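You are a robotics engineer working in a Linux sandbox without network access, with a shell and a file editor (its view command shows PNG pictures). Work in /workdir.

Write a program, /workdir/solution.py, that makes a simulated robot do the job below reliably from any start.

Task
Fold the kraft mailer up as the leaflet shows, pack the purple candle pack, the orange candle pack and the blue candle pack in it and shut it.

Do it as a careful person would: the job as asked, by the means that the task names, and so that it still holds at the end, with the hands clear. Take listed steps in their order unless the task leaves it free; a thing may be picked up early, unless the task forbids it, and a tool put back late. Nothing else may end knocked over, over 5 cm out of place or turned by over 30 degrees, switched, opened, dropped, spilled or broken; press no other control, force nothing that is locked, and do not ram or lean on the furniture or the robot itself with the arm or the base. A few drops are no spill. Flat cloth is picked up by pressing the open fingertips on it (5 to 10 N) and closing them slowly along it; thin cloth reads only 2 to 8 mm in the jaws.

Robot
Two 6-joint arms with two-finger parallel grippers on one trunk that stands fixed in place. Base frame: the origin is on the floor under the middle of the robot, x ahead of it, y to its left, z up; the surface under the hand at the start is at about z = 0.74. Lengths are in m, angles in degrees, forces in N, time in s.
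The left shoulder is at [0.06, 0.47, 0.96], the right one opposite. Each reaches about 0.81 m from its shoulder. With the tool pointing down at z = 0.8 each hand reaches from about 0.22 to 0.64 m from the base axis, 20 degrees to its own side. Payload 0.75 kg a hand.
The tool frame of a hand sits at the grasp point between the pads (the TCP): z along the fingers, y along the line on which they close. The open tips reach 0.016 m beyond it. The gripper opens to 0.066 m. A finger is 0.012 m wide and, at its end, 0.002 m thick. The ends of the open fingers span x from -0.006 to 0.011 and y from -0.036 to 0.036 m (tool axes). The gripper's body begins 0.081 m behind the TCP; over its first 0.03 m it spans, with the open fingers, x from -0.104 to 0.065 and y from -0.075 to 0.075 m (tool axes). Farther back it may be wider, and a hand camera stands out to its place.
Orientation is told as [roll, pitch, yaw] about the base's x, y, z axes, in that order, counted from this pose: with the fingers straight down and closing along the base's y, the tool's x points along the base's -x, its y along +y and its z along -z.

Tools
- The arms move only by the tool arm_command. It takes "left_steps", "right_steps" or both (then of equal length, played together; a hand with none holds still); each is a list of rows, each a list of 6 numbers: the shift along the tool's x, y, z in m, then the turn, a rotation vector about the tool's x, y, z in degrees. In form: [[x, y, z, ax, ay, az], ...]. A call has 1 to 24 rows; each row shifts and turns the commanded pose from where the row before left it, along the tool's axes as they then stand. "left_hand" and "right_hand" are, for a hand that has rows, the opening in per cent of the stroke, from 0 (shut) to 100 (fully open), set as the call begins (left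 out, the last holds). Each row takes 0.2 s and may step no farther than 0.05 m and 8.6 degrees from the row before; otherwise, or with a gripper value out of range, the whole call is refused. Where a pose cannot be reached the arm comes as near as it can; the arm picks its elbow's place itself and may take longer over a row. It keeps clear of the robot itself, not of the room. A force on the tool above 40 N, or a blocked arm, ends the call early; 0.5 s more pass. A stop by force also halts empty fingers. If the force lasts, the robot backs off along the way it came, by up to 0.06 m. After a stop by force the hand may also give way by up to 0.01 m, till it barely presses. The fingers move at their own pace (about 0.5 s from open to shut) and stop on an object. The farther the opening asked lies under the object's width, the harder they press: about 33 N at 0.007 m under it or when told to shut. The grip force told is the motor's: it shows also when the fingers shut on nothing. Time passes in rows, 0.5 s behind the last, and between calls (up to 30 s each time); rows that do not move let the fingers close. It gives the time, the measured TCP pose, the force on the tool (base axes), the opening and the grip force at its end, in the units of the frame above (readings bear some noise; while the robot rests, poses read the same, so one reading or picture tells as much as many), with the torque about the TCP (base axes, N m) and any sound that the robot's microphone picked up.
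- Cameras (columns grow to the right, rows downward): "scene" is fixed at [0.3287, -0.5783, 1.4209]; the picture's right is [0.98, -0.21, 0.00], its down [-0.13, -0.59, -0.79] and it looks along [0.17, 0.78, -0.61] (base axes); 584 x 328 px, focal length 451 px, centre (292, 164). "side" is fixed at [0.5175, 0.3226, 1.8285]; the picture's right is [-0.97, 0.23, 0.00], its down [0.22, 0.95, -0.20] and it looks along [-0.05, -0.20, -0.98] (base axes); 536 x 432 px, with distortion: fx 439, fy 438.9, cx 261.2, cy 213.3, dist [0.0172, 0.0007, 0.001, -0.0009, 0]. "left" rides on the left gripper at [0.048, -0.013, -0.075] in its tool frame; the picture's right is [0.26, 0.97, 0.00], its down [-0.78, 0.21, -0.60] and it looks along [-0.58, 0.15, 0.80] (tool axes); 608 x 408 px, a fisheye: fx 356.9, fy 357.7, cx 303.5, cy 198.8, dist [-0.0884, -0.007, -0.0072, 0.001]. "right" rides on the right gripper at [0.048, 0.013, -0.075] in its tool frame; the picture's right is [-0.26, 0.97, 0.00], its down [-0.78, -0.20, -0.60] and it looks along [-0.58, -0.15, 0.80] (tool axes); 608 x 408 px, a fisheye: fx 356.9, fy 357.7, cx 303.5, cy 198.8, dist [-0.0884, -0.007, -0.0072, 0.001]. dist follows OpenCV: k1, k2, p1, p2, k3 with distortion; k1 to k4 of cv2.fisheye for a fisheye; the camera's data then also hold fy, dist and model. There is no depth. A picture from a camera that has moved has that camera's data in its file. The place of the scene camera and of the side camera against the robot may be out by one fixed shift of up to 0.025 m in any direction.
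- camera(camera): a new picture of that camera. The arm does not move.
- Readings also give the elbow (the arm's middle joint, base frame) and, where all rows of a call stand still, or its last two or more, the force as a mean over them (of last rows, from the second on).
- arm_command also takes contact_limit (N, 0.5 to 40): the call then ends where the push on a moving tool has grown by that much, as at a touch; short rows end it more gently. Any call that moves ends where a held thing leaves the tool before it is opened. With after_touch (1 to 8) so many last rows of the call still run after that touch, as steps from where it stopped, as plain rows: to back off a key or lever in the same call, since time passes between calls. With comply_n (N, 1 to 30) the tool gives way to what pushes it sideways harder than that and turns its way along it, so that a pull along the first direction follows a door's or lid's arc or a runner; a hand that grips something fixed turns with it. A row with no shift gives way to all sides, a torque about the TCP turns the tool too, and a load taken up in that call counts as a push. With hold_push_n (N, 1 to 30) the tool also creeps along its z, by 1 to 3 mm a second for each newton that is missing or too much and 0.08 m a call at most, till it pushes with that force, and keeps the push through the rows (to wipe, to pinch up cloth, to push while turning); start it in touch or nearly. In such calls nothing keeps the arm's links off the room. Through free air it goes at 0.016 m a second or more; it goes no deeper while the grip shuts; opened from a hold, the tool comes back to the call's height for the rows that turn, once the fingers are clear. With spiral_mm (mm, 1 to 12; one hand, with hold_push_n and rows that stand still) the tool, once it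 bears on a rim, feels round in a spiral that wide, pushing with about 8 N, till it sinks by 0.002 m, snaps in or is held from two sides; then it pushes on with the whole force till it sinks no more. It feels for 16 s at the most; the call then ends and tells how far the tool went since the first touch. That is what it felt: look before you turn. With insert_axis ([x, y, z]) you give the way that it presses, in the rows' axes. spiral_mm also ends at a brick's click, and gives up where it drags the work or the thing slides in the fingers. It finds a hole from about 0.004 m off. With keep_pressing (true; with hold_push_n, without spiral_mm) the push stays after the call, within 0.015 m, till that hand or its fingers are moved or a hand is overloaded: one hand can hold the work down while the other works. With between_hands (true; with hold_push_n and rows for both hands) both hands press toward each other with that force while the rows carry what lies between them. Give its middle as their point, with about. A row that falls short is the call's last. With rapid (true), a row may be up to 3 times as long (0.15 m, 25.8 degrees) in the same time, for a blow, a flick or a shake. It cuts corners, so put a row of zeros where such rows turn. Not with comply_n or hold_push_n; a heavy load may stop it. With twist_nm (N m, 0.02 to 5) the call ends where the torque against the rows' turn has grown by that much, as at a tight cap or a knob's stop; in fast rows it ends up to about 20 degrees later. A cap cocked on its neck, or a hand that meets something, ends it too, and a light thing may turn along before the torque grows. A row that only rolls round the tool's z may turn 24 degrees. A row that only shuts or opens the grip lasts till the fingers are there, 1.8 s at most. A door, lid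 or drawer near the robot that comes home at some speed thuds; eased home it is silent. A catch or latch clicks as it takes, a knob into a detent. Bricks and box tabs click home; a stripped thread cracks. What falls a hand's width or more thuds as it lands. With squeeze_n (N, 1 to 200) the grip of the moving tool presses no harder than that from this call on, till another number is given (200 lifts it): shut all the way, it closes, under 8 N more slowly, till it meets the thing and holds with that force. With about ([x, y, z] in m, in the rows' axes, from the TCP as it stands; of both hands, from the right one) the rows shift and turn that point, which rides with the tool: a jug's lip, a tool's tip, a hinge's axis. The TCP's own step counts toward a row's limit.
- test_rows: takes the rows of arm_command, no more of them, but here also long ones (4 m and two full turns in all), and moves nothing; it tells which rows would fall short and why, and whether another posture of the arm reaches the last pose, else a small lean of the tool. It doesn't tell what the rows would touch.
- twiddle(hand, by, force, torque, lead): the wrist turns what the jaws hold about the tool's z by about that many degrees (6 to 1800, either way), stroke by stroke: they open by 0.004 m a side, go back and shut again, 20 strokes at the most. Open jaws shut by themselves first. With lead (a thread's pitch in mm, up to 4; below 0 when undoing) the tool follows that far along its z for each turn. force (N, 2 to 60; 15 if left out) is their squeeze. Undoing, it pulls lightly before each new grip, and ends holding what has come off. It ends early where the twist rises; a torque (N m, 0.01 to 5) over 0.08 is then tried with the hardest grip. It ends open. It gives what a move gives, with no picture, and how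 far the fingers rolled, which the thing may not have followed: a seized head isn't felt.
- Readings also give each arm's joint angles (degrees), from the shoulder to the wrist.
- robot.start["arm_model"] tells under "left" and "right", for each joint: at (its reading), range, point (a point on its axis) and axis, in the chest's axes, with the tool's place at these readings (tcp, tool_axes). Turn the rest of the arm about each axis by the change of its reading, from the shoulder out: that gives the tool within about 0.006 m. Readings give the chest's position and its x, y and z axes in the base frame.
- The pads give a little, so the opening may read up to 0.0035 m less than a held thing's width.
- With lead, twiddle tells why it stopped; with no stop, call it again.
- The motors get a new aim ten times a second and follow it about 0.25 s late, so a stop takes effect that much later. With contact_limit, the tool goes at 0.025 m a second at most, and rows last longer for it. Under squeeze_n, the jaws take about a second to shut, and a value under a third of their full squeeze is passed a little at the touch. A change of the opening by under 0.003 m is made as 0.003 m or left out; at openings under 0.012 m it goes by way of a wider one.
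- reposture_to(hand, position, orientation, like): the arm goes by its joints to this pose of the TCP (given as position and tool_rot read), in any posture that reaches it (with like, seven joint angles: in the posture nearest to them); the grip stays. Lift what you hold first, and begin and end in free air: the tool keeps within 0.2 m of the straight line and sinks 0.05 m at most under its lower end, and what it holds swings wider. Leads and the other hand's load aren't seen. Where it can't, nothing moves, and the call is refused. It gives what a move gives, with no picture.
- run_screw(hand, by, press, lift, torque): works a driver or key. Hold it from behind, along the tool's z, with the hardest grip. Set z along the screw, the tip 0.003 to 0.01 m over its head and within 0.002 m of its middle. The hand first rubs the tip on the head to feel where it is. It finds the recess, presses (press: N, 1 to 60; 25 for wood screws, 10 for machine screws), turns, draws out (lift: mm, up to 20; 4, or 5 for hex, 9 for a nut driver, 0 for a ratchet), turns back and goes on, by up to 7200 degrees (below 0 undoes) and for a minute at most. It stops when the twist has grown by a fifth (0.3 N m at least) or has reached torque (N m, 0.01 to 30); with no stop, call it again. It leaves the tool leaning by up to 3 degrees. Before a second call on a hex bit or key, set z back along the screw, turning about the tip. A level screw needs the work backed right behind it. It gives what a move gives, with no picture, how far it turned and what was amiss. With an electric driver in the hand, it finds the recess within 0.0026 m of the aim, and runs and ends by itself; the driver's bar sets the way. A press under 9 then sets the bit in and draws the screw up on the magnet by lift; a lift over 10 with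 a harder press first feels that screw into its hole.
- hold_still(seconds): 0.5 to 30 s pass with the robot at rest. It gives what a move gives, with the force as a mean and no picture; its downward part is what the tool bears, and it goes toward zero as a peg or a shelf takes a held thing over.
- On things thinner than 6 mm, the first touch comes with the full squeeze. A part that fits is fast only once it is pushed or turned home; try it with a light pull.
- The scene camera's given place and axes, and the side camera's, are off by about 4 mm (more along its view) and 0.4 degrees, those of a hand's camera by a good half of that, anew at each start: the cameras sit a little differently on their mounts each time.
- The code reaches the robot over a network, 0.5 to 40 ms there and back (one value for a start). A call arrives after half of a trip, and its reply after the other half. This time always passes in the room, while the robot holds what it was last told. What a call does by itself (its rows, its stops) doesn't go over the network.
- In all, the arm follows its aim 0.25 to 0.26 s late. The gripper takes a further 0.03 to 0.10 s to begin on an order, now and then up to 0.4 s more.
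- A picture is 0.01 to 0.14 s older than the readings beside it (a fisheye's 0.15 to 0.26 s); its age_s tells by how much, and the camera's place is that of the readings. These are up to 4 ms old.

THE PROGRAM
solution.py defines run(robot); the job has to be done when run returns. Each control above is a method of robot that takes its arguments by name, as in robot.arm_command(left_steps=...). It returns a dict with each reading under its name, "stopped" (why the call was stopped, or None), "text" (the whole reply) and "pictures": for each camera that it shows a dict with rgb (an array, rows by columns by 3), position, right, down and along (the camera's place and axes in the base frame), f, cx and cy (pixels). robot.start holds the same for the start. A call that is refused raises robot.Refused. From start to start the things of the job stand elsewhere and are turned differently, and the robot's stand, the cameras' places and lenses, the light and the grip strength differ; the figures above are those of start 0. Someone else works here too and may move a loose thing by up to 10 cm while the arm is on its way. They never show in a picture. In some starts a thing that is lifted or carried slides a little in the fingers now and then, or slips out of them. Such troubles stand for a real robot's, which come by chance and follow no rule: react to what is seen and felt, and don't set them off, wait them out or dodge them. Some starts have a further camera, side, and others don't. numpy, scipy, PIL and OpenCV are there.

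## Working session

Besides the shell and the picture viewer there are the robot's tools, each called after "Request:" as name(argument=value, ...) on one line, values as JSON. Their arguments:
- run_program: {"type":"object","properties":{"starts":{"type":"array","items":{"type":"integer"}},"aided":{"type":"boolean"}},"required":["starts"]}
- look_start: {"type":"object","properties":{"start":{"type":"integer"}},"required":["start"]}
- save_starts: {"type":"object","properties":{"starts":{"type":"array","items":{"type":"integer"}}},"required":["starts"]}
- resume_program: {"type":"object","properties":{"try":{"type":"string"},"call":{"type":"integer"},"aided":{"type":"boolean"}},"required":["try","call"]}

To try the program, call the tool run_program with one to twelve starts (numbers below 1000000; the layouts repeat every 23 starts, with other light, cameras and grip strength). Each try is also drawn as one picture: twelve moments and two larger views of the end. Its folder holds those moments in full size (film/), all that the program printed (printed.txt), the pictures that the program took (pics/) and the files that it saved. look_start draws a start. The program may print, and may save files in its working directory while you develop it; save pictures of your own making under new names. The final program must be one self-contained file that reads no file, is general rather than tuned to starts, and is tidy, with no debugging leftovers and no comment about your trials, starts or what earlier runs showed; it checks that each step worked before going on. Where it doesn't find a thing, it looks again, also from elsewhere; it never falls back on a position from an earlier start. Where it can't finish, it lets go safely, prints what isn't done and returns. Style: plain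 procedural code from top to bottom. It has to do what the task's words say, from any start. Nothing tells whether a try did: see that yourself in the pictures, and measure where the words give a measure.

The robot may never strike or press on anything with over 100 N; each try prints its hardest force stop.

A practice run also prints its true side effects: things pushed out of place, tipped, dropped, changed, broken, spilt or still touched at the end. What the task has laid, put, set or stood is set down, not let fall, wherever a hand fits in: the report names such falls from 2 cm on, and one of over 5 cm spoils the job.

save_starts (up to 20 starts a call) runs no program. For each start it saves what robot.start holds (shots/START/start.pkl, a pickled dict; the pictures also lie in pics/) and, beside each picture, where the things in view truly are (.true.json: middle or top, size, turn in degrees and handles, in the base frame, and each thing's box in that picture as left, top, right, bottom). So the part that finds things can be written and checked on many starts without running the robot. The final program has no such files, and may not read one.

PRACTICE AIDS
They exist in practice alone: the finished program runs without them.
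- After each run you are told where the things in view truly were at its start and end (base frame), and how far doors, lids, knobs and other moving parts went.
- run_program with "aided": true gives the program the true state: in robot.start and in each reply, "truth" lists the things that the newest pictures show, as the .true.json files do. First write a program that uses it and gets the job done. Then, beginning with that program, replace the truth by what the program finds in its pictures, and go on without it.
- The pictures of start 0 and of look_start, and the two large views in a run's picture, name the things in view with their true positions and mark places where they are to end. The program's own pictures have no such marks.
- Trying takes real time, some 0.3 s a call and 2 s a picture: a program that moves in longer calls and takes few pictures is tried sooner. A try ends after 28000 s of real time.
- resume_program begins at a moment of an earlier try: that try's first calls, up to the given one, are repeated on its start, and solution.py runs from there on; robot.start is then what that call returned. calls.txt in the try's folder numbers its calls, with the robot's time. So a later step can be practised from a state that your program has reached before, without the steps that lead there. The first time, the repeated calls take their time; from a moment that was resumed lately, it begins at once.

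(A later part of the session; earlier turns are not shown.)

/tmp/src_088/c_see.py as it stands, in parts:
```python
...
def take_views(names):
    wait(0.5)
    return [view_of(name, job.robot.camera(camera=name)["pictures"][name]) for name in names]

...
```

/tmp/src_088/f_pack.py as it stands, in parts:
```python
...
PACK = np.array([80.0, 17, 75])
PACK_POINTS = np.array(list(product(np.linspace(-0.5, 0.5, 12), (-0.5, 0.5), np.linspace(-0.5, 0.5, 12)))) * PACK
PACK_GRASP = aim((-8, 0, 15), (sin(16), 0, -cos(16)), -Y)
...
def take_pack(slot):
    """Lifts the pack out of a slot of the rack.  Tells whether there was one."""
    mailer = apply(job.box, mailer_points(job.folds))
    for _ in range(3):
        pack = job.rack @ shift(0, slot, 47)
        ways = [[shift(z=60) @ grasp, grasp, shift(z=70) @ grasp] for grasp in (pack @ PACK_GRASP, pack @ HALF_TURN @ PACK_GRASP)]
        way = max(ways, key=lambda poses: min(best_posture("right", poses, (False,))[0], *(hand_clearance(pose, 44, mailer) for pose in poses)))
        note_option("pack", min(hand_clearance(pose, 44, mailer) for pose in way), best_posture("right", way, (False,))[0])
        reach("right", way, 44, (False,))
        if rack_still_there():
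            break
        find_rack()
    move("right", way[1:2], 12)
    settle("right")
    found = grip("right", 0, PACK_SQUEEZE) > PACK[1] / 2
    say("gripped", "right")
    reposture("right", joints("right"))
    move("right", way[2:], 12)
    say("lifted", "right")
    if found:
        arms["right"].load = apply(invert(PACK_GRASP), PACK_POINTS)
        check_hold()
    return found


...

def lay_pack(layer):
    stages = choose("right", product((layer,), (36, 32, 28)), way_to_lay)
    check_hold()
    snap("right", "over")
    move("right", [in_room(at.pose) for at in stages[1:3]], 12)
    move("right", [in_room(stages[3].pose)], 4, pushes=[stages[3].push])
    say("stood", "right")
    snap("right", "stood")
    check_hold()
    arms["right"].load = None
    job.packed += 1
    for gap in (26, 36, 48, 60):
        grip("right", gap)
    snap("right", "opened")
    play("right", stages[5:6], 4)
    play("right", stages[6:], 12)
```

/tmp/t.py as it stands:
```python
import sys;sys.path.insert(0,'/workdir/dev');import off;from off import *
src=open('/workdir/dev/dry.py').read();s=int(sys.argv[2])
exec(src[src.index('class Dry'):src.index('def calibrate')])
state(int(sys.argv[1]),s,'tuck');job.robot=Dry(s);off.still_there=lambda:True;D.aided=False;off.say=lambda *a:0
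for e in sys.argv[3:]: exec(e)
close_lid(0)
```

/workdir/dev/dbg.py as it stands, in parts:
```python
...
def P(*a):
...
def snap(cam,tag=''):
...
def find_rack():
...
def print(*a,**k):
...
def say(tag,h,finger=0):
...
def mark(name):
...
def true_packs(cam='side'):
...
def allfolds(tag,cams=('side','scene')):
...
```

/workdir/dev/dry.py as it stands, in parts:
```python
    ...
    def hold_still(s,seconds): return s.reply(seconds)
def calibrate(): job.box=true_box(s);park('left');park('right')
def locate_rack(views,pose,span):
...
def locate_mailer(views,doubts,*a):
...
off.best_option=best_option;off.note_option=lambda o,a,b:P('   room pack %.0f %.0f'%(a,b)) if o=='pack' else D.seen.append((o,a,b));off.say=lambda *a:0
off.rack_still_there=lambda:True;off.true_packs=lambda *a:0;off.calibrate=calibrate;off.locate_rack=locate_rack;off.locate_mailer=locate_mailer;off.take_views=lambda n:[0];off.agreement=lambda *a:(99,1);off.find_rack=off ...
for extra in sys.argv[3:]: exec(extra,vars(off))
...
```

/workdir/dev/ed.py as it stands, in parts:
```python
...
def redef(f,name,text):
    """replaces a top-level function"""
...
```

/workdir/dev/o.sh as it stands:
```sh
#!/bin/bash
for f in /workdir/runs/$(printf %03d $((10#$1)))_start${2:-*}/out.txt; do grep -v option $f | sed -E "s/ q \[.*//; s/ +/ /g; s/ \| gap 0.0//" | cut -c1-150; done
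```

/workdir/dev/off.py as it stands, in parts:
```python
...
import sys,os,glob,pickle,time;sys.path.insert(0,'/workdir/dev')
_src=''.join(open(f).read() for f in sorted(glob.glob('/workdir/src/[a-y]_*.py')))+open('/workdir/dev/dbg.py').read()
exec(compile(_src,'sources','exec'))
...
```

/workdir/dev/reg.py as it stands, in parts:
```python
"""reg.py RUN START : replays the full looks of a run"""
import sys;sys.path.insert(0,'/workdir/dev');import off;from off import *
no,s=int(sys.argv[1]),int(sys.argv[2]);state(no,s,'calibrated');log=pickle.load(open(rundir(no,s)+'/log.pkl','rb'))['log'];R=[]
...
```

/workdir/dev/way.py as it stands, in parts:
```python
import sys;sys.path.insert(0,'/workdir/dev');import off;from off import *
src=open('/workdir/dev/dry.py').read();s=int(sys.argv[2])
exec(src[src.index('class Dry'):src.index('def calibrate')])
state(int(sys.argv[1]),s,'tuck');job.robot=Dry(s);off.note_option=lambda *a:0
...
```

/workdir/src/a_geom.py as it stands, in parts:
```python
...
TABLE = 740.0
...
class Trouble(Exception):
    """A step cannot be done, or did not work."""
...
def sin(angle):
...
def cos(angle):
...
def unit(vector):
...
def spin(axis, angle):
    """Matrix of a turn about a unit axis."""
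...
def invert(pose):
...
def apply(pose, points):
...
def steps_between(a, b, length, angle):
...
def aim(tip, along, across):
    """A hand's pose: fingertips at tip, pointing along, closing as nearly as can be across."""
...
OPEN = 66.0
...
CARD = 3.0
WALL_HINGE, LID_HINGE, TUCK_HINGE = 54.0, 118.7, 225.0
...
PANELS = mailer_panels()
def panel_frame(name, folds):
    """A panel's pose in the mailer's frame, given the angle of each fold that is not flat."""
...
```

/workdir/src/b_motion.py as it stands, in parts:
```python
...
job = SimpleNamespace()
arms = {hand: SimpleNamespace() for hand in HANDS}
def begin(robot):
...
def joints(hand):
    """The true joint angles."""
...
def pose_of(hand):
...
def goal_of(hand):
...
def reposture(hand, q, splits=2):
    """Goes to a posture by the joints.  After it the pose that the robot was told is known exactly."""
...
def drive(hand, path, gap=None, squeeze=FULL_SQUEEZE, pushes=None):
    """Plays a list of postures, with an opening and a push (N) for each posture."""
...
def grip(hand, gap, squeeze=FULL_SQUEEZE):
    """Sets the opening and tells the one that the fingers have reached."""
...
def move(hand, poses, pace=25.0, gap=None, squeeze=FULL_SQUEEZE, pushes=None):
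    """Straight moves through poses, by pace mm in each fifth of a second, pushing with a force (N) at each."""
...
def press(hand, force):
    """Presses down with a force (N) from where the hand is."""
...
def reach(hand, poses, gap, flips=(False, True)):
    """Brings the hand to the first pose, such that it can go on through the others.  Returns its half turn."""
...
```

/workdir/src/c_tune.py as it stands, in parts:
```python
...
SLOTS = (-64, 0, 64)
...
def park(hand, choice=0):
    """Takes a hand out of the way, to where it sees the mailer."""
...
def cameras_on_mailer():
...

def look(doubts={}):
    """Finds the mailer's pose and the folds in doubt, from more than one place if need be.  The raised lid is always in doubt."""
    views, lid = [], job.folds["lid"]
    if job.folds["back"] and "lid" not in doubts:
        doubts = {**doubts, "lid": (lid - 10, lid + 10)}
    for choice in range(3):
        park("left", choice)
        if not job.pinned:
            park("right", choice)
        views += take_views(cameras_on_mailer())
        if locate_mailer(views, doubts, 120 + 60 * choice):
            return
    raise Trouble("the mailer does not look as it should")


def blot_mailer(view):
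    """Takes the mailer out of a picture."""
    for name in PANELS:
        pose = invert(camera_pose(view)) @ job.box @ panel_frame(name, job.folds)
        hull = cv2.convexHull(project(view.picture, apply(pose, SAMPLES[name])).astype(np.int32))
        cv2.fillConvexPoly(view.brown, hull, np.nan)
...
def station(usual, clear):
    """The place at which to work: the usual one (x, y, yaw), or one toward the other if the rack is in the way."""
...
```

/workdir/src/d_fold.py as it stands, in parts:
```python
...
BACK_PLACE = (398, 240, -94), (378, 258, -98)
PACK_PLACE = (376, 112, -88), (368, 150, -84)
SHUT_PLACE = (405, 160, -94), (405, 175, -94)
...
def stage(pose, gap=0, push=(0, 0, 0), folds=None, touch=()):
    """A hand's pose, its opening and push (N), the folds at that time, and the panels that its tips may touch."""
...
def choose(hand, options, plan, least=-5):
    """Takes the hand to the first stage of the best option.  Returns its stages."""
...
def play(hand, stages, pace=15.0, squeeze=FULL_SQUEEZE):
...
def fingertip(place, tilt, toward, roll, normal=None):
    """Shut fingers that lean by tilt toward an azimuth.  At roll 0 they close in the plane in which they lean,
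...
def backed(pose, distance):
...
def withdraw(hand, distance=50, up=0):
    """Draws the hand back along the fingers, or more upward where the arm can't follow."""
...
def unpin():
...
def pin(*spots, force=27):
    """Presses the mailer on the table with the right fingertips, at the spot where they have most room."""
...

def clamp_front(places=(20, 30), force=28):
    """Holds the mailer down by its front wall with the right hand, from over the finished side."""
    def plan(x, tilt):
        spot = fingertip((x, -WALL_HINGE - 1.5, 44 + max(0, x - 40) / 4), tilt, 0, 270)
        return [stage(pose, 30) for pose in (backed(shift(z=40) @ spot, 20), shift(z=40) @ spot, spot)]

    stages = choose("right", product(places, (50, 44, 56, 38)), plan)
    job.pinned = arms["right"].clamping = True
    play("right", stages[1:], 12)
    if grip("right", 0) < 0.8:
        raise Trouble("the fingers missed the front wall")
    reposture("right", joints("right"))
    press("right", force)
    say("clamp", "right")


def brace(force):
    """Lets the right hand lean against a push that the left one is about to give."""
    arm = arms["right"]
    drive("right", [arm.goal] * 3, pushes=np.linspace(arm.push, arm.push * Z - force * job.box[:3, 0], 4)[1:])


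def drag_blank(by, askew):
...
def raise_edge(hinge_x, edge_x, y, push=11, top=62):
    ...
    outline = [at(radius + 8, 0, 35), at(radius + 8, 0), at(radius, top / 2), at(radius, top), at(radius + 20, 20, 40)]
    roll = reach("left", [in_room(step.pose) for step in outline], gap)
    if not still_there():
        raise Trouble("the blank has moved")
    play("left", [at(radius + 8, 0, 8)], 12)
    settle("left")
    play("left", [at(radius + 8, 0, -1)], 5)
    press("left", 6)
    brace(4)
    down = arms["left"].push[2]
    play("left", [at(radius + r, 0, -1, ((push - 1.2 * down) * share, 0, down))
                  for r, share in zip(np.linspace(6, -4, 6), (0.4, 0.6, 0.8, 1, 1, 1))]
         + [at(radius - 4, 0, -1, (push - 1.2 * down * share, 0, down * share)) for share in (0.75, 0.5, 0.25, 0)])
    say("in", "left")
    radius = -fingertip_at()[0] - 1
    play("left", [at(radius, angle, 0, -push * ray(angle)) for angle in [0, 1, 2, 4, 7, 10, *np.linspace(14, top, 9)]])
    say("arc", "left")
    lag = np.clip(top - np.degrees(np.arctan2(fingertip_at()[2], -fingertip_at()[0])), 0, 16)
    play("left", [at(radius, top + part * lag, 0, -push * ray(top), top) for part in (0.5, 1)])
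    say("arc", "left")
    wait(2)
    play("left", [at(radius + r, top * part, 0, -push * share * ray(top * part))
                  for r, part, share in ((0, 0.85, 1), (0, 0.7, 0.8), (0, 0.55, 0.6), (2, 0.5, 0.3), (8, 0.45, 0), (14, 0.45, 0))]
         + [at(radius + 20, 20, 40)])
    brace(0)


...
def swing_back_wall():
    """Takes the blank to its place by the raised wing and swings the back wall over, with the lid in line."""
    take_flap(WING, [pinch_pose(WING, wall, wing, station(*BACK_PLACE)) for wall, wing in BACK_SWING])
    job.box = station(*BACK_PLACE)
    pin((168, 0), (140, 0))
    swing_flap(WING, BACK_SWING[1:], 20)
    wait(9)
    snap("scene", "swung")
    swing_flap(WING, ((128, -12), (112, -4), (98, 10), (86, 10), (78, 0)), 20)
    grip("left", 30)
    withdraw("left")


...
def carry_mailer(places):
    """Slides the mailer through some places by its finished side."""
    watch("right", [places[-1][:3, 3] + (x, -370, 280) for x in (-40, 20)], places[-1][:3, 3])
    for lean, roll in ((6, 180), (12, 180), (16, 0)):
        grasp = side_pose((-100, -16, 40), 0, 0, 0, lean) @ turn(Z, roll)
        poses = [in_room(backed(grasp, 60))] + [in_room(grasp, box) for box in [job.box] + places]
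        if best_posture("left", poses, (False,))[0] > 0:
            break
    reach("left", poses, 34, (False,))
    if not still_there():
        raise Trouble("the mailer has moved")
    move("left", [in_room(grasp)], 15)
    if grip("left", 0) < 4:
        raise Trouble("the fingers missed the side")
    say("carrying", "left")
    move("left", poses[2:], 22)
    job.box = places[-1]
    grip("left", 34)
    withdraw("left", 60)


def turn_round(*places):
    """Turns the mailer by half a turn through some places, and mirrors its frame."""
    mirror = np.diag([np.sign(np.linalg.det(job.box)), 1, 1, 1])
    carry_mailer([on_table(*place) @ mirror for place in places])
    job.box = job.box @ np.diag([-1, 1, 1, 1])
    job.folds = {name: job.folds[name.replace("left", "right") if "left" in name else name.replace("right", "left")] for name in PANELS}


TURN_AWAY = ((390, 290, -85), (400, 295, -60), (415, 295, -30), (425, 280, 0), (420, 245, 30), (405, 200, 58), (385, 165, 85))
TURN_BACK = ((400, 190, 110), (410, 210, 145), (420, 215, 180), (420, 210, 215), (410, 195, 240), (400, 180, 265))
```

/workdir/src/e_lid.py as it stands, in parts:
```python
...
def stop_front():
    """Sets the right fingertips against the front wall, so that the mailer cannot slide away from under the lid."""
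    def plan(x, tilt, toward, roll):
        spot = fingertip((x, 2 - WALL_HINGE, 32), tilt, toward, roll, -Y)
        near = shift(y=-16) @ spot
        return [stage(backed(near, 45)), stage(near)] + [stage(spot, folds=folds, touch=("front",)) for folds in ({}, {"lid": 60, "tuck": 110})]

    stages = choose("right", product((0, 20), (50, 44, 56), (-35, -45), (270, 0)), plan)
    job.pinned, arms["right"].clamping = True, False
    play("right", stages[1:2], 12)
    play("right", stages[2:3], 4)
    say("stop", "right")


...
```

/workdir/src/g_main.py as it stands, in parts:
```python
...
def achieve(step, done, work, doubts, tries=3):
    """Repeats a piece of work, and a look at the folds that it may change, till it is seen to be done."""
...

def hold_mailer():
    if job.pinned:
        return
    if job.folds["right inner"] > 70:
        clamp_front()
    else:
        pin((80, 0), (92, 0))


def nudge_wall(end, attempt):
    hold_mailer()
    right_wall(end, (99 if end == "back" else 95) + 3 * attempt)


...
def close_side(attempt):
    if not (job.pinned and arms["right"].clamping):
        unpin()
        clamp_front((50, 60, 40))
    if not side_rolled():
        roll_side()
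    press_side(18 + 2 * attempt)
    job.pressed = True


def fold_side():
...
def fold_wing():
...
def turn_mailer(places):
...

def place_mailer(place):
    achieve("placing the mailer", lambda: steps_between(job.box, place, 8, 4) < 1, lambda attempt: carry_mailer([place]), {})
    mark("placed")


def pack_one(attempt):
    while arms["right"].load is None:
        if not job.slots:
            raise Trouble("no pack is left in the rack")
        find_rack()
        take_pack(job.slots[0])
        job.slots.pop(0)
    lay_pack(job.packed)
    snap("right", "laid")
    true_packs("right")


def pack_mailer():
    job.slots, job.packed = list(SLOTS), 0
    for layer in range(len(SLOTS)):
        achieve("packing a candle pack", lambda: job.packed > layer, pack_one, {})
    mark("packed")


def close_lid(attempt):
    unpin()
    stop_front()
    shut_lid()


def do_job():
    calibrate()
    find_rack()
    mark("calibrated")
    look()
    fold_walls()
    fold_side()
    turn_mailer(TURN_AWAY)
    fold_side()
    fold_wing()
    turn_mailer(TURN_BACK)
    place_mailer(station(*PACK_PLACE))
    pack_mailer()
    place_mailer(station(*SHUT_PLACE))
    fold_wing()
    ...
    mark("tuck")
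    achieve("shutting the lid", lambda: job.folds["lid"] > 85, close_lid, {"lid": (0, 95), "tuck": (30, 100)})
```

```bash
cd /workdir && cat > /tmp/e.py <<'E'
import sys;sys.path.insert(0,'/workdir/dev');from ed import *
sub('d','''def clamp_front(places=(20, 30), force=28):
    """Holds the mailer down by its front wall with the right hand, from over the finished side."""''','''def astray():
    return steps_between(job.box, job.place, 17, 6) > 1


def clamp_front(places, force=28):
    """Takes the front wall with the right hand, slides the mailer back to its place if it has strayed, and holds it down."""''')
sub('d','''    reposture("right", joints("right"))
    press("right", force)
    say("clamp", "right")''','''    reposture("right", joints("right"))
    if astray():
        move("right", [job.place @ invert(job.box) @ goal_of("right")], 10)
        job.box = job.place
    press("right", force)
    say("clamp", "right")''')
sub('d','''    job.box = station(*BACK_PLACE)''','''    job.box = job.place = station(*BACK_PLACE)''')
sub('d','''    job.box = places[-1]''','''    job.box = job.place = places[-1]''')
sub('d','''    job.box = job.box @ np.diag([-1, 1, 1, 1])''','''    job.box = job.place = job.box @ np.diag([-1, 1, 1, 1])''')
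redef('g','hold_mailer','''
def hold_mailer():
    if astray():
        unpin()
    if job.pinned:
        return
    if job.folds["right inner"] > 70:
        clamp_front((20, 30))
    elif astray():
        clamp_front((50, 60, 40))
    else:
        pin((80, 0), (92, 0))
''')
sub('g','''    if not (job.pinned and arms["right"].clamping):''','''    if astray() or not (job.pinned and arms["right"].clamping):''')
redef('g','place_mailer','''
def place_mailer(place):
    job.place = place
    achieve("placing the mailer", lambda: steps_between(job.box, place, 8, 4) < 1, lambda attempt: carry_mailer([place]), {})
    mark("placed")
''')
E
python3 /tmp/e.py; for s in 1 2 3 4 10 12; do echo "== $s"; dev/o.sh 88 $s | sed -n '/MARK tuck/,$p' | sed -E 's/^#[0-9]+ t[0-9]+ (\[[0-9]+\] )?//; s/ \| gap/ g/; s/ \| / /g' | grep -v -E '^look|MARK|^real' | cut -c1-95 | paste -sd' ' | sed -E 's/ (swept|carried|home|harder|LOOK|stop)/\n\1/g'; done
```

```text
== 1
stop r 18 -59 33 err -2 -3 1 F 13 -5 3
swept l -32 12 118 err -2 -2 2 F 2 8 2 g 66.1 ~ (406 179 -93) ba=91 fr=90 li=22 tu=116 Lwi=95
carried 42 l -33 1 109 err -3 3 1 F 1 8 2 g 56.3 ~ (405 179 -92) ba=91 fr=90 li=32 tu=124 Lwi=95 Rwi=95
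carried 64 l -33 -10 91 err -3 4 5 F -0 5 7 g 56.6 ~ (405 179 -92) ba=91 fr=90 li=51 tu=123 Lwi=95 Rwi=95
home l -35 -36 75 err -5 2 -2 F 0 4 15 g 65.8 ~ (402 183 -87) ba=91 fr=89 li=91 tu=88 Lwi=95 Rwi=95
LOOK (402 185 -87) d(-3 -5 6) E(-0 1 0) 578 0.98 li=89/91 tu=89/88 2s
== 2
stop r 20 -58 33 err -0 -2 1 F 9 -4 2
swept l -30 13 117 err -0 -2 1 F 2 10 1 g 65.9 ~ (409 172 -95) ba=91 fr=90 li=22 tu=118 Lwi=95 !! arm_command
stopped in row 4 (left hand): the held thing left the tool; the commanded pose i
carried 42 l -33 1 109 err -3 2 2 F 2 9 3 g 56.8 ~ (406 173 -94) ba=91 fr=90 li=29 tu=125 Lwi=95 Rwi=95 !! arm_command
stopped in row 2 (left hand): the held thing left the tool; the commanded pose i
carried 64 l -33 -9 91 err -3 5 6 F -1 6 6 g 57.5 ~ (400 175 -92) ba=91 fr=91 li=40 tu=130 Lwi=95 Rwi=95
home l -34 -21 93 err -4 17 16 F -2 10 15 g 65.9 ~ (395 176 -90) ba=91 fr=91 li=52 tu=123 Lwi=95 Rwi=95
harder l -34 -21 92 err -4 17 16 F 0 6 25 g 66.1 ~ (395 176 -90) ba=91 fr=91 li=53 tu=123 Lwi=95 Rwi=95
LOOK (412 195 -82) d(-15 -1 14) E(-0 1 0) 560 0.96 li=21/23 tu=65/61 Rwi*=89/95 3s
stop r 0 -57 33 err 0 -2 1 F 8 -5 7
swept l -29 13 121 err 1 -2 4 F -3 -10 1 g 65.8 ~ (416 190 -84) ba=90 fr=91 li=32 tu=103 Lwi=95
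carried 42 l -33 -4 105 err -3 -2 -2 F 5 7 0 g 58.2 ~ (415 190 -84) ba=91 fr=91 li=46 tu=109 Lwi=95 Rwi=95
carried 64 l -33 -12 86 err -3 2 0 F 3 7 2 g 56.3 ~ (415 190 -84) ba=91 fr=91 li=63 tu=111 Lwi=95 Rwi=95
home l -32 -20 92 err -2 18 15 F -0 8 14 g 65.9 ~ (411 189 -83) ba=91 fr=89 li=67 tu=104 Lwi=95 Rwi=95
harder l -32 -20 91 err -2 18 14 F -1 7 28 g 65.7 ~ (411 189 -83) ba=91 fr=88 li=67 tu=104 Lwi=95 Rwi=95
LOOK (408 198 -79) d(-1 -3 3) E(-0 1 -0) 684 0.98 li=30/31 tu=73/70 Rwi*=89/95 3s
stop r -0 -57 32 err -0 -1 -0 F 6 -5 7
swept l -30 7 116 err 0 -3 4 F -4 -8 4 g 65.9 ~ (419 192 -83) ba=90 fr=90 li=44 tu=86 Lwi=95 Rwi=95
carried 42 l -34 -5 105 err -4 -3 -3 F 4 7 -2 g 58.2 ~ (418 192 -83) ba=91 fr=90 li=55 tu=89 Lwi=95 Rwi=95
carried 64 l -34 -15 84 err -4 -1 -1 F 4 6 -1 g 55.6 ~ (418 192 -83) ba=91 fr=90 li=70 tu=87 Lwi=95 Rwi=95
home l -34 -26 83 err -4 12 7 F 1 10 13 g 65.9 ~ (415 193 -82) ba=91 fr=91 li=81 tu=80 Lwi=95 Rwi=95
harder l -34 -27 81 err -4 12 4 F 3 8 25 g 65.9 ~ (414 193 -82) ba=91 fr=91 li=83 tu=75 Lwi=95 Rwi=95
LOOK (418 199 -79) d(2 10 -0) E(0 1 -0) 615 0.95 li=38/39 tu=69/66 Rwi*=89/95 3s FAILED Trouble('shutting the lid did not work') achieve:1874 < do_job:2057 < guarded:2169
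== 3
stop r 1 -59 32 err 1 -3 0 F 16 -4 5
swept l -31 12 117 err -1 -3 1 F -0 8 2 g 66.0 ~ (415 178 -95) ba=91 fr=90 li=26 tu=117 Lwi=94 Rwi=95
carried 42 l -32 0 109 err -2 2 1 F 1 11 1 g 56.8 ~ (414 178 -94) ba=91 fr=90 li=34 tu=123 Lwi=94 Rwi=95 !! arm_command
stopped in row 2 (left hand): the held thing left the tool; the commanded pose i
carried 64 l -32 -10 90 err -2 4 5 F 0 8 5 g 56.8 ~ (414 178 -94) ba=91 fr=90 li=52 tu=124 Lwi=94 Rwi=90
home l -32 -19 95 err -2 19 18 F 1 12 15 g 66.0 ~ (411 180 -93) ba=91 fr=90 li=61 tu=106 Lwi=94 Rwi=89
harder l -33 -20 94 err -3 18 18 F 1 6 28 g 66.0 ~ (411 180 -93) ba=91 fr=90 li=61 tu=106 Lwi=94 Rwi=89
LOOK (426 170 -80) d(7 9 16) E(1 1 -0) 682 0.98 li=27/28 tu=73/71 Rwi*=96/89 3s
stop r -1 -60 30 err -1 -4 -2 F 5 -5 5
swept l -28 10 120 err 2 -2 5 F -6 -10 5 g 66.0 ~ (432 173 -82) ba=90 fr=90 li=39 tu=92 Lwi=94 Rwi=89
carried 42 l -33 -4 105 err -3 -3 -3 F 5 8 -1 g 58.1 ~ (433 176 -83) ba=91 fr=90 li=53 tu=93 Lwi=94 Rwi=89
carried 64 l -33 -11 90 err -3 2 4 F 2 7 5 g 56.4 ~ (433 176 -83) ba=91 fr=90 li=62 tu=98 Lwi=94 Rwi=88
home l -31 -17 98 err -1 22 22 F -2 9 18 g 66.0 ~ (432 176 -82) ba=91 fr=90 li=63 tu=90 Lwi=94 Rwi=88
harder l -32 -16 98 err -2 22 21 F -1 8 28 g 65.7 ~ (432 176 -82) ba=91 fr=90 li=63 tu=90 Lwi=94 Rwi=88
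LOOK (427 177 -76) d(-4 2 4) E(1 2 -0) 712 0.98 li=37/37 tu=75/74 Rwi*=96/88 3s
stop r -1 -58 33 err -1 -2 1 F 10 -7 5
swept l -27 2 112 err 3 -2 5 F -4 -8 4 g 66.0 ~ (436 180 -79) ba=91 fr=90 li=46 tu=89 Lwi=94 Rwi=88
carried 42 l -32 -4 105 err -2 -3 -3 F 6 8 -1 g 58.1 ~ (436 183 -79) ba=91 fr=90 li=54 tu=89 Lwi=94 Rwi=88
carried 64 l -32 -11 90 err -2 3 4 F 2 6 4 g 55.8 ~ (436 183 -79) ba=91 fr=90 li=64 tu=96 Lwi=94 Rwi=88
home l -31 -16 98 err -1 22 21 F -5 5 18 g 66.0 ~ (435 183 -78) ba=91 fr=90 li=64 tu=91 Lwi=94 Rwi=89
harder l -31 -16 97 err -1 22 21 F -3 7 28 g 65.7 ~ (435 183 -78) ba=91 fr=90 li=64 tu=91 Lwi=94 Rwi=89
LOOK (433 186 -73) d(-7 9 4) E(1 1 -1) 643 0.99 li=30/30 tu=62/59 Rwi*=96/88 3s FAILED Trouble('shutting the lid did not work') achieve:1874 < do_job:2057 < guarded:2169
== 4
stop r 19 -59 33 err -1 -3 1 F 14 -3 4
swept l -31 14 118 err -1 -1 2 F 1 10 2 g 66.0 ~ (420 171 -96) ba=91 fr=90 li=21 tu=116 Lwi=95 Rwi=96
carried 42 l -33 2 109 err -3 4 1 F 1 10 2 g 56.8 ~ (418 172 -94) ba=91 fr=90 li=28 tu=125 Lwi=95 Rwi=94 !! arm_command
stopped in row 3 (left hand): the held thing left the tool; the commanded pose i
carried 64 l -33 -9 91 err -3 5 6 F 0 8 6 g 56.1 ~ (415 173 -92) ba=91 fr=91 li=44 tu=129 Lwi=95 Rwi=94
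home l -33 -23 91 err -3 15 14 F 0 9 16 g 66.0 ~ (411 174 -91) ba=91 fr=91 li=61 tu=112 Lwi=95 Rwi=94
harder l -33 -24 90 err -3 14 13 F -2 4 26 g 66.0 ~ (411 174 -91) ba=91 fr=91 li=62 tu=113 Lwi=95 Rwi=94
LOOK (418 194 -88) d(-15 -4 7) E(1 -1 1) 676 0.97 li=27/26 tu=62/60 3s
stop r -1 -59 33 err -1 -3 1 F 11 -5 6
swept l -28 11 120 err 2 -2 5 F -3 -11 4 g 66.0 ~ (424 186 -90) ba=90 fr=90 li=35 tu=100 Lwi=95 Rwi=94
carried 42 l -31 -4 106 err -1 -2 -2 F 4 8 -0 g 56.1 ~ (424 187 -91) ba=91 fr=90 li=50 tu=107 Lwi=95 Rwi=94
carried 64 l -31 -11 92 err -1 3 6 F 1 3 5 g 48.8 ~ (423 187 -91) ba=91 fr=91 li=59 tu=110 Lwi=95 Rwi=94
home l -34 -37 74 err -4 1 -3 F 2 5 12 g 65.5 ~ (420 188 -89) ba=91 fr=89 li=91 tu=88 Lwi=95 Rwi=94
LOOK (421 196 -88) d(-1 3 -0) E(1 -0 1) 796 0.89 li=84/91 tu=85/88 3s
stop r -1 -59 34 err -1 -3 2 F 18 -8 4
swept l -30 0 104 err -0 -2 1 F -1 -8 1 g 65.5 ~ (421 188 -89) ba=91 fr=89 li=91 tu=88 Lwi=95 Rwi=94
carried 42 l -33 -6 102 err -3 -5 -6 F -0 -7 1 g 57.5 ~ (421 188 -89) ba=91 fr=89 li=91 tu=88 Lwi=95 Rwi=94
carried 64 l -32 -18 81 err -2 -4 -5 F 1 6 -4 g 57.5 ~ (422 188 -89) ba=91 fr=89 li=91 tu=88 Lwi=95 Rwi=94
home l -32 -40 76 err -2 -1 -1 F 1 2 15 g 64.9 ~ (422 188 -89) ba=91 fr=89 li=92 tu=88 Lwi=95 Rwi=94
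LOOK (422 196 -88) d(0 1 0) E(1 -0 1) 766 0.95 li=87/92 tu=92/88 3s
== 10
stop r -2 -59 33 err -2 -3 1 F 13 -4 4
swept l -32 13 119 err -2 -1 2 F 2 10 1 g 65.9 ~ (410 178 -93) ba=91 fr=90 li=20 tu=118 Lwi=95
carried 42 l -34 4 110 err -4 6 2 F 1 11 4 g 56.2 ~ (406 180 -90) ba=91 fr=91 li=20 tu=129 Lwi=95 Rwi=95
carried 64 l -34 -6 95 err -4 8 10 F -2 6 9 g 56.6 ~ (406 180 -90) ba=91 fr=91 li=36 tu=129 Lwi=95 Rwi=95
home l -34 -19 94 err -4 19 17 F -3 9 16 g 66.2 ~ (403 180 -89) ba=91 fr=91 li=56 tu=117 Lwi=95 Rwi=95
harder l -34 -20 92 err -4 18 16 F -2 7 27 g 65.9 ~ (403 180 -89) ba=91 fr=91 li=58 tu=119 Lwi=95 Rwi=95
LOOK (413 188 -86) d(-12 -4 8) E(0 2 -1) 531 0.98 li=31/31 tu=76/75 2s
stop r -1 -57 32 err -1 -2 0 F 10 -4 4
swept l -29 7 117 err 1 -2 5 F -4 -9 4 g 65.9 ~ (414 190 -87) ba=90 fr=91 li=37 tu=101 Lwi=95 Rwi=95
carried 42 l -31 -4 107 err -1 -3 -1 F 6 9 0 g 55.9 ~ (412 191 -87) ba=91 fr=91 li=46 tu=111 Lwi=95 Rwi=95
carried 64 l -31 -14 87 err -1 -0 1 F 4 8 1 g 56.2 ~ (412 192 -87) ba=91 fr=91 li=64 tu=109 Lwi=95 Rwi=95
home l -35 -36 74 err -5 2 -2 F 1 6 15 g 65.9 ~ (407 197 -82) ba=91 fr=89 li=91 tu=88 Lwi=95 Rwi=95
LOOK (413 195 -83) d(-7 1 3) E(-0 1 -1) 718 0.98 li=89/91 tu=88/88 2s
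== 12
stop r 19 -58 33 err -1 -3 1 F 12 -3 5
swept l -31 12 118 err -1 -3 1 F 1 8 2 g 65.9 ~ (416 179 -95) ba=91 fr=90 li=25 tu=117 Lwi=96 Rwi=95
carried 42 l -32 -0 109 err -2 2 1 F 0 9 1 g 56.3 ~ (415 179 -94) ba=91 fr=90 li=35 tu=123 Lwi=96 Rwi=95
carried 64 l -32 -11 91 err -2 3 6 F 0 7 5 g 56.5 ~ (415 179 -94) ba=91 fr=90 li=54 tu=122 Lwi=96 Rwi=95
home l -31 -40 77 err -1 -1 -0 F 1 4 15 g 65.1 ~ (409 182 -90) ba=91 fr=89 li=91 tu=88 Lwi=96 Rwi=95
LOOK (420 181 -89) d(-2 -5 6) E(1 1 -0) 903 0.98 li=85/91 tu=92/88 3s
stop r -0 -59 33 err -0 -3 1 F 14 -4 5
swept l -30 1 105 err 0 -1 2 F -2 -8 1 g 65.7 ~ (413 182 -89) ba=91 fr=89 li=91 tu=88 Lwi=96 Rwi=95
carried 42 l -32 -5 103 err -2 -3 -5 F -2 -6 2 g 57.8 ~ (413 182 -89) ba=91 fr=89 li=91 tu=88 Lwi=96 Rwi=95
carried 64 l -33 -18 80 err -3 -4 -6 F 3 8 -4 g 57.8 ~ (413 182 -89) ba=91 fr=89 li=91 tu=88 Lwi=96 Rwi=95
home l -34 -38 75 err -4 1 -2 F 1 3 14 g 65.9 ~ (413 182 -89) ba=91 fr=89 li=92 tu=88 Lwi=96 Rwi=95
LOOK (421 182 -89) d(-0 -0 -0) E(0 2 0) 823 0.97 li=89/91 tu=87/88 3s
```

```bash
cd /workdir && cat > /tmp/e.py <<'E'
import sys;sys.path.insert(0,'/workdir/dev');from ed import *
redef('d','brace','''
def brace(force):
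    """Lets the right hand lean (N, in the mailer's frame) against a push that the left one is about to give."""
    arm = arms["right"]
    drive("right", [arm.goal] * 3, pushes=np.linspace(arm.push, arm.push * Z + job.box[:3, :3] @ force, 4)[1:])
''')
sub('d','brace(4)','brace(-4 * X)',9)
sub('d','brace(0)','brace(0 * X)',9)
sub('e','product((0, 20), (50, 44, 56), (-35, -45), (270, 0))','product((-8, 8), (50, 44, 56), (-35, -45), (270, 0))')
redef('e','shut_lid','''
def shut_lid(tucked=115):
    """Folds the tuck flap in with one finger and the lid down with the other till the flap is inside, and presses the lid home."""
    lid, now = job.folds["lid"], job.folds["tuck"]

    def plan(x, lean, side):
        def at(angle, tuck, on_tuck, push, gap=None, finger=0, tilt=None):
            folds = {**job.folds, "lid": angle, "tuck": tuck}
            behind = apply(panel_frame("lid", folds), (x, TUCK_HINGE - 46, -CARD / 2))
            ahead = apply(panel_frame("tuck", folds), (x, TUCK_HINGE + on_tuck, -CARD / 2))
            across = unit(ahead - behind) if tilt is None else np.array([0, -cos(tilt), sin(tilt)])
            gap = np.linalg.norm(ahead - behind) if gap is None else gap
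            middle = ((behind + ahead) / 2, ahead - across * gap / 2, behind + across * gap / 2)[finger]
            pose = aim(middle, spin(across, lean) @ np.cross(across, -X), side * across)
            force = push * np.clip((angle - lid) / 20, 0, 1) * np.array([0, -0.7 * cos(angle), -1])
            return stage(pose, gap, force, {"lid": angle, "tuck": max(tuck, now)}, ("lid", "tuck"))

        def sweeping(angle, tuck):
            angle = max(angle, lid)
            clear_of_lid = 180 - job.folds["back"] - angle - np.degrees(np.arcsin((44 * sin(tuck) + 2) / OPEN))
            return at(angle, tuck, 44, 4, OPEN, 1, min(42, clear_of_lid))

        sweep = [sweeping(0, now - 15), sweeping(6, now + 10), sweeping(12, max(82, now + 15))]
        carry = [at(max(lid + 0.15 * angle, angle), tuck, on_tuck, push) for angle, tuck, on_tuck, push in (
            (18, 98, 44, 5), (25, 110, 42, 6), (33, tucked, 39, 7), (42, tucked, 36, 7), (51, tucked, 33, 8),
            (59, tucked, 31, 8), (65, tucked - 3, 29, 8), (71, 106, 26, 8))]
        home = [at(angle, 100, 0, 8, gap, -1, tilt) for angle, gap, tilt in ((73, 52, -8), (77, 58, 10), (83, 58, 16), (90, 58, 12))]
        return [stage(backed(sweep[0].pose, 45), OPEN)] + sweep + carry + home

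    stages = choose("left", product((-22, -32), (35, 45, 25), (1, -1)), plan)
    play("left", stages[1:4], 8)
    brace(4 * Y)
    play("left", stages[4:7], 6)
    allfolds("swept 33")
    play("left", stages[7:10], 6)
    allfolds("carried 59")
    play("left", stages[10:12], 6)
    allfolds("carried 71")
    play("left", stages[12:], 6)
    brace(0 * Y)
    press("left", 15)
    allfolds("home")
    if pose_of("left")[2, 3] - goal_of("left")[2, 3] > 3:
        press("left", 26)
        allfolds("harder")
    withdraw("left", 60, 15)
    job.folds.update({"lid": 90, "tuck": 90})
    unpin()
''')
sub('g','lambda: job.folds["lid"] > 85','lambda: job.folds["lid"] > 80')
E
python3 /tmp/e.py; sed -i 's/^import sys;sys.path.insert(0,.\/workdir\/dev.);import off;from off import \*$/&/' /tmp/t.py; cp /tmp/t.py dev/lid.py; for s in 2 13; do OMP_NUM_THREADS=1 python3 dev/lid.py 88 $s | cut -c1-100; done;  OMP_NUM_THREADS=1 python3 dev/lid.py 88 2 'job.folds.update(lid=30,tuck=70)' | cut -c1-100
```

```text
#0 t1564   option (-8, 50, -35, 0) card 0 arm 7
#0 t1564   option (-8, 50, -45, 270) card 3 arm -inf
#0 t1564   option (-8, 50, -45, 0) card 4 arm -inf
#0 t1564   option (-8, 44, -45, 270) card 1 arm 9
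#0 t1564   option (-8, 44, -45, 0) card 3 arm 3
#0 t1564   option (-8, 56, -35, 0) card 3 arm 3
#0 t1564   option (-8, 56, -45, 270) card 6 arm -inf
#0 t1564   option (-8, 56, -45, 0) card 7 arm -inf
#0 t1564   option (8, 50, -45, 270) card 5 arm -inf
#0 t1564   option (8, 50, -45, 0) card 5 arm -inf
#0 t1564   option (8, 44, -45, 270) card 3 arm 9
#0 t1564   option (8, 56, -45, 270) card 5 arm -inf
#0 t1564   option (8, 56, -45, 0) card 6 arm -inf
#0 t1575   option (-22, 35, 1) card 8 arm -inf
#0 t1575   option (-22, 35, -1) card 8 arm -inf
#0 t1575   option (-22, 45, 1) card 8 arm 8
#0 t1575   option (-22, 45, -1) card 8 arm 19
#0 t1621   option (-8, 50, -35, 0) card 0 arm 10
#0 t1621   option (-8, 50, -45, 270) card 3 arm -inf
#0 t1621   option (-8, 50, -45, 0) card 4 arm -inf
#0 t1621   option (-8, 44, -45, 270) card 1 arm 8
#0 t1621   option (-8, 44, -45, 0) card 3 arm 3
#0 t1621   option (-8, 56, -35, 0) card 3 arm 5
#0 t1621   option (-8, 56, -45, 270) card 6 arm -inf
#0 t1621   option (-8, 56, -45, 0) card 7 arm -inf
#0 t1621   option (8, 50, -45, 270) card 5 arm -inf
#0 t1621   option (8, 50, -45, 0) card 5 arm -inf
#0 t1621   option (8, 44, -45, 270) card 3 arm 10
#0 t1621   option (8, 56, -45, 270) card 5 arm -inf
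#0 t1621   option (8, 56, -45, 0) card 6 arm -inf
#0 t1633   option (-22, 35, 1) card 8 arm -inf
#0 t1633   option (-22, 35, -1) card 8 arm -inf
#0 t1633   option (-22, 45, 1) card 8 arm 8
#0 t1633   option (-22, 45, -1) card 8 arm 19
#0 t1564   option (-8, 50, -35, 0) card 0 arm 7
#0 t1564   option (-8, 50, -45, 270) card 3 arm -inf
#0 t1564   option (-8, 50, -45, 0) card 3 arm -inf
#0 t1564   option (-8, 44, -45, 270) card 1 arm 9
#0 t1564   option (-8, 56, -35, 0) card 3 arm 3
#0 t1564   option (-8, 56, -45, 270) card 6 arm -inf
#0 t1564   option (-8, 56, -45, 0) card 7 arm -inf
#0 t1564   option (8, 50, -45, 270) card 5 arm -inf
#0 t1564   option (8, 50, -45, 0) card 3 arm -inf
#0 t1564   option (8, 44, -45, 270) card 3 arm 9
#0 t1564   option (8, 56, -45, 270) card 5 arm -inf
#0 t1564   option (8, 56, -45, 0) card 6 arm -inf
#0 t1576   option (-22, 35, 1) card 8 arm -inf
#0 t1576   option (-22, 35, -1) card 8 arm 7
#0 t1576   option (-22, 45, 1) card 8 arm 8
#0 t1576   option (-22, 45, -1) card 8 arm 23
```

```bash
cd /workdir && sed -i 's/product((-8, 8), (50, 44, 56), (-35, -45), (270, 0))/product((-8, 8, 20), (50, 44, 56), (-35, -45), (270, 0))/' src/e_lid.py; for s in 6 8; do echo "== $s"; dev/o.sh 88 $s | sed -n '/MARK placed$/,/MARK packed/p' | sed -E 's/^#[0-9]+ t[0-9]+ //' | grep -v -E 'rack|~over|~opened|~laid|lifted' | cut -c1-125; done; tail -5 runs/088_start6/printed.txt
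```

```text
== 6
MARK placed
gripped r 244 -68 63 | err -1 1 1 | F -1 0 -1 | gap 15.9
[69] look (378 112 -88) d(0 0 0) E(0 -0 0) 329 0.96 
stood r -28 -0 54 | err 0 -0 0 | F 2 0 9 | gap 15.9
[71] ~stood (373 108 -88) Rwi=96
packs (-31 8 11 y-95 t0)
[74] look (379 113 -88) d(-1 0 -0) E(1 0 -0) 659 0.96 
gripped r 241 -7 64 | err -0 -0 2 | F -5 6 -0 | gap 15.9
!! arm_command stopped in row 6 (right hand): the held thing left the tool; the commanded pose is now the measured one ['stop
PRINT Trouble with packing a candle pack: a pack has slipped out of the fingers.
[76] look (378 112 -88) d(0 -1 -0) E(-0 0 -0) 638 0.96 
gripped r 241 -7 64 | err 0 1 2 | F -3 2 -0 | gap 15.9
[78] look (378 112 -88) d(0 0 0) E(0 -0 0) 326 0.90 
stood r -15 0 71 | err 1 0 1 | F 1 1 7 | gap 15.9
[80] ~stood (373 108 -88) Rwi=96
packs (-31 8 11 y-95 t0) (-27 -7 28 y-90 t0)
[83] look (378 113 -88) d(-1 0 -0) E(1 0 0) 666 0.96 
gripped r 235 57 67 | err -2 1 5 | F -1 1 -0 | gap 15.9
[85] look (378 112 -88) d(1 -0 0) E(0 -0 0) 337 0.94 
stood r -16 1 90 | err 0 1 3 | F 1 -0 7 | gap 15.9
[87] ~stood (373 108 -88) Rwi=96
packs (-31 8 11 y-95 t0) (-27 -7 28 y-90 t0) (-33 3 44 y-93 t0)
[90] look (378 113 -88) d(-1 0 -0) E(0 0 0) 657 0.95 
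MARK packed
== 8
MARK placed
gripped r 290 27 61 | err 1 -0 -1 | F 3 -6 1 | gap 15.9
[76] look (377 114 -87) d(0 0 0) E(-0 0 -0) 245 0.94 
stood r -27 -0 52 | err 2 -0 -1 | F 2 -1 7 | gap 15.9
[78] ~stood (375 115 -87) 
packs (-29 12 11 y-95 t0)
[81] look (377 115 -88) d(-1 -0 -0) E(-1 1 -1) 535 0.94 
gripped r 275 -36 63 | err 1 -1 1 | F -3 3 -0 | gap 15.9
[83] look (378 114 -87) d(1 0 0) E(-0 0 -0) 244 0.93 
stood r -16 0 72 | err 1 0 2 | F -1 1 8 | gap 15.9
[85] ~stood (375 115 -87) Rwi=94
packs (-36 11 28 y-98 t0) (-29 12 11 y-95 t0)
[88] look (378 115 -88) d(-1 -0 -0) E(-0 1 -1) 534 0.94 
gripped r 244 -94 64 | err -2 1 2 | F 2 -2 1 | gap 16.2
!! arm_command stopped in row 5 (right hand): the held thing left the tool; the commanded pose is now the measured one ['stop
PRINT Trouble with packing a candle pack: a pack has slipped out of the fingers.
[90] look (377 114 -88) d(0 -0 -0) E(-0 1 -1) 565 0.95 
gripped r 246 -94 63 | err 0 0 1 | F 3 -1 -1 | gap 16.2
[92] look (378 114 -88) d(0 0 0) E(-0 0 -1) 241 0.91 
stood r -16 -0 88 | err 1 -0 1 | F -1 0 6 | gap 16.2
[94] ~stood (375 115 -87) Rwi=94
packs (-26 5 44 y86 t180) (-36 11 28 y-98 t0) (-29 12 11 y-95 t0)
[97] look (378 115 -88) d(-0 -0 -0) E(-0 1 -1) 530 0.94 
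MARK packed
Trouble with packing a candle pack: a pack has slipped out of the fingers.
```

```bash
cd /workdir && cat > /tmp/e.py <<'E'
import sys;sys.path.insert(0,'/workdir/dev');from ed import *
redef('t','look','''
def look(doubts={}):
    """Finds the mailer's pose and the folds in doubt, from more than one place if need be.
    The raised lid is always in doubt, and so is every fold once the first looks have failed."""
    def around(names, by):
        return {name: (job.folds[name] - by, job.folds[name] + by) for name in names if name not in doubts}

    views, doubts = [], {**doubts, **around(["lid"] * (job.folds["back"] > 0), 10)}
    for choice in range(4):
        if choice == 2:
            unpin()
            views, doubts = [], {**doubts, **around([name for name in PANELS if name != "base" and name.split()[-1] not in ("top", "inner")], 25)}
        park("left", choice)
        if not job.pinned:
            park("right", choice)
        views += take_views(cameras_on_mailer())
        if locate_mailer(views, doubts, 120 + 40 * choice):
            return
    raise Trouble("the mailer does not look as it should")
''')
sub('f','''        arms["right"].load = apply(invert(PACK_GRASP), PACK_POINTS)
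''','''        arms["right"].load, job.way_to_slot = apply(invert(PACK_GRASP), PACK_POINTS), way
''')
sub('f','''def lay_pack(layer):
    stages = choose("right", product((layer,), (36, 32, 28)), way_to_lay)''','''def put_back():
    """Stands the pack in the hand in its slot again."""
    reach("right", job.way_to_slot[::-1], 0, (False,))
    move("right", job.way_to_slot[1:2], 6)
    arms["right"].load = None
    grip("right", 44)
    move("right", job.way_to_slot[:1])


def lay_pack(layer):
    stages = choose("right", product((layer,), (36, 32, 28)), way_to_lay)''')
sub('f','''    job.packed += 1
''','''    job.laid += 1
''')
open('/workdir/src/f_pack.py','a').write('''

def feel_packs(x, force):
    """Feels with the left fingertips how many packs high it is at a place in the mailer, after pressing there with a force (N)."""
    def plan(tilt, toward, roll):
        return [stage(fingertip((x, 0, z), tilt, toward, roll), touch=("base",)) for z in (125, *range(18 + 17 * job.laid, 4, -5))]

    stages = choose("left", product((16, 22), (250, 230), (270, 90)), plan)
    for at in stages[1:]:
        play("left", [at], 10)
        if pose_of("left")[2, 3] - goal_of("left")[2, 3] > 4.5:
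            break
    if force:
        press("left", force)
    say("felt", "left")
    height = pose_of("left")[2, 3] - TABLE - CARD
    play("left", stages[:1], 20)
    return round(height / PACK[1])
''')
redef('g','pack_one','''
def pack_one(attempt):
    while arms["right"].load is None:
        if not job.slots:
            raise Trouble("no pack is left in the rack")
        find_rack()
        take_pack(job.slots[0])
        job.slots.pop(0)
    lay_pack(job.layers)
    snap("right", "laid")
    true_packs("right")


def count_packs(attempt):
    """Feels the pile, and beside it if a pack has slid off.  A pack that is caught higher up is pressed down at the next attempt."""
    job.layers = feel_packs(-20, 5 * attempt)
    if job.layers == job.laid or (job.layers < job.laid and 0 < feel_packs(45, 5 * attempt) <= len(SLOTS)):
        job.packed = job.laid
''')
redef('g','pack_mailer','''
def pack_mailer():
    place_mailer(station(*PACK_PLACE))
    job.slots, job.laid, job.packed, job.layers = list(SLOTS), 0, 0, 0
    for _ in SLOTS:
        achieve("taking a candle pack to the mailer", lambda: job.laid > job.packed, pack_one, {})
        achieve("laying a candle pack flat", lambda: job.laid == job.packed, count_packs, {})
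    mark("packed")
''')
redef('g','do_job','''
def prepare():
    calibrate()
    find_rack()
    mark("calibrated")
    look()


def fold_sides():
    fold_side()
    turn_mailer(TURN_AWAY)
    fold_side()


def fold_far_wing():
    fold_wing()
    turn_mailer(TURN_BACK)


def fold_flaps():
    place_mailer(station(*SHUT_PLACE))
    fold_wing()
    achieve("folding the tuck flap", lambda: job.folds["tuck"] > 40, bend_tuck, {"tuck": (0, 70), "lid": (-15, 20)})
    mark("tuck")


def shut_mailer():
    achieve("shutting the lid", lambda: job.folds["lid"] > 80, close_lid, {"lid": (0, 95), "tuck": (30, 100)})


def give_up():
    """Puts back what is held and takes the hands off the mailer, as far as that can be done."""
    for safeguard in [put_back] * (arms["right"].load is not None) + [let_go]:
        try:
            safeguard()
        except (Trouble, job.robot.Refused) as trouble:
            print(f"Trouble with letting go: {trouble}.")


STEPS = (("finding the blank and the rack", prepare), ("raising the front and back walls", fold_walls),
         ("folding the ears and sides in", fold_sides), ("folding the right wing", fold_far_wing),
         ("packing the candle packs", pack_mailer), ("folding the left wing and the tuck flap", fold_flaps), ("shutting the lid", shut_mailer))


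def do_job():
    for index, (name, step) in enumerate(STEPS):
        try:
            step()
        except (Trouble, job.robot.Refused) as trouble:
            note_failure()
            give_up()
            print(f"Stopped, because {trouble}. Not done: {', '.join(name for name, step in STEPS[index:])}.")
            return
    print("The mailer is folded, packed and shut.")


def run(robot):
    begin(robot)
    do_job()
''')
open('/workdir/dev/dbg.py','a').write('''
def note_failure():
    e=sys.exc_info()[1];P('FAILED',repr(e),' < '.join('%s:%d'%(t.name,t.lineno) for t in traceback.extract_tb(e.__traceback__)[::-1]))
''')
sub('dev/dry.py',"def calibrate():","""_feel=feel_packs
def feel(x,f): _feel(x,f);P('felt');return job.laid
off.feel_packs=feel
def calibrate():""")
sub('dev/dry.py',"off.calibrate=calibrate","off.calibrate=calibrate")
E
python3 /tmp/e.py; sed -i "s/src.index('def calibrate')/src.index('_feel=')/" dev/lid.py dev/way.py; dev/d.sh "0 0" "5 1" "7 2" "11 3"; grep -E "room|felt" "/tmp/dry/7 2.txt" | cut -d' ' -f3- | tr -s ' ' | paste -sd' ' | fold -w 200
```

```text
== 0 0: 6 drags; 99 39;85 41;82 33; #618 t1434 real 87
#618 t1434 PRINT The mailer is folded, packed and shut.
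== 5 1: 5 drags;  #164 t385 real 36
#164 t385 PRINT (50, 21, 32, -100, 270) 7 stage 1 front | arm -12 other@15 / -12 other@15
#164 t385 PRINT (50, 21, 32, -112, 270) 6 stage 1 front | arm -8 other@16 / -8 other@16
#164 t385 PRINT (50, 21, 32, -88, 270) 8 stage 1 front | arm -12 other@15 / -12 other@15
#164 t385 PRINT (50, 21, 27, -100, 270) 7 stage 1 front | arm -6 other@15 / -6 other@15
#164 t385 PRINT (50, 21, 27, -112, 270) 6 stage 1 front | arm -11 other@16 / -11 other@16
#164 t385 PRINT (50, 21, 27, -88, 270) 8 stage 1 front | arm -18 other@15 / -18 other@15
#164 t385 PRINT (50, 15, 32, -100, 270) 6 stage 1 front | arm -11 other@15 / -11 other@15
#164 t385 PRINT (50, 15, 32, -112, 270) 5 stage 1 front | arm -9 other@16 / -9 other@16
#164 t385 PRINT (50, 15, 32, -88, 270) 6 stage 1 front | arm -13 other@15 / -13 other@15
#164 t385 PRINT (50, 15, 27, -100, 270) 6 stage 1 front | arm -5 other@15 / -5 other@15
#164 t385 PRINT (50, 15, 27, -112, 270) 5 stage 1 front | arm -11 other@16 / -11 other@16
#164 t385 PRINT (50, 15, 27, -88, 270) 6 stage 1 front | arm -18 other@15 / -18 other@15
#164 t385 FAILED Exception('no room') best_option:56 < choose:1203 < crease_wall:1463 < w:39 < crease_front_wall:1987 < achieve:1928 < fold_walls:1999 < do_job:2163 < gua
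== 7 2: 1 drags; 172 47;147 46;122 37; #568 t1327 real 81
#568 t1327 PRINT The mailer is folded, packed and shut.
== 11 3: 4 drags; 171 42;167 48;163 41; #596 t1393 real 83
#596 t1393 PRINT The mailer is folded, packed and shut.
 room ((125, -78), 44, -87):8/15  room ((140, 0), 44, -100):8/16  room ((125, 184), 44, -126):8/9  room ((168, 0), 44, -100):8/19  room (-82, 58, 35, 142, 180):-5/2  room ((140, 0), 44, -113):8/8  roo
m (50, 21, 32, -88, 270):8/10  room ((92, 0), 44, -113):8/10  room (50, 212):-4/19  room (42, 135, 180):8/13  room (14, 25, 4, -1):6/5  room (50, 50):8/11  room (-22, 18, 0):-3/6  room (-8, 50, 200):8
/45  room (30, 38):8/2  room (50, 212):-1/20  room (42, 135, 180):8/16  room (20, 25, 10, -1):7/16  room (-14, 12, 180):-3/6  room (-8, 44, 200):8/34  room (172, 15, 1):8/11  room (15, 1):8/41  room p
ack 172 47  room (0, 28):7/14  room (16, 230, 270):6/38 felt  room pack 147 46  room (1, 28):5/19  room (16, 230, 270):7/37 felt  room pack 122 37  room (2, 28):8/20  room (16, 230, 270):5/38 felt  ro
om (30, 50):2/19  room (172, 15, -1):8/12  room (15, 1):8/22  room (-10, 35, -1):3/1  room (20, 44, -45, 270):4/10  room (-22, 45, -1):8/22
```

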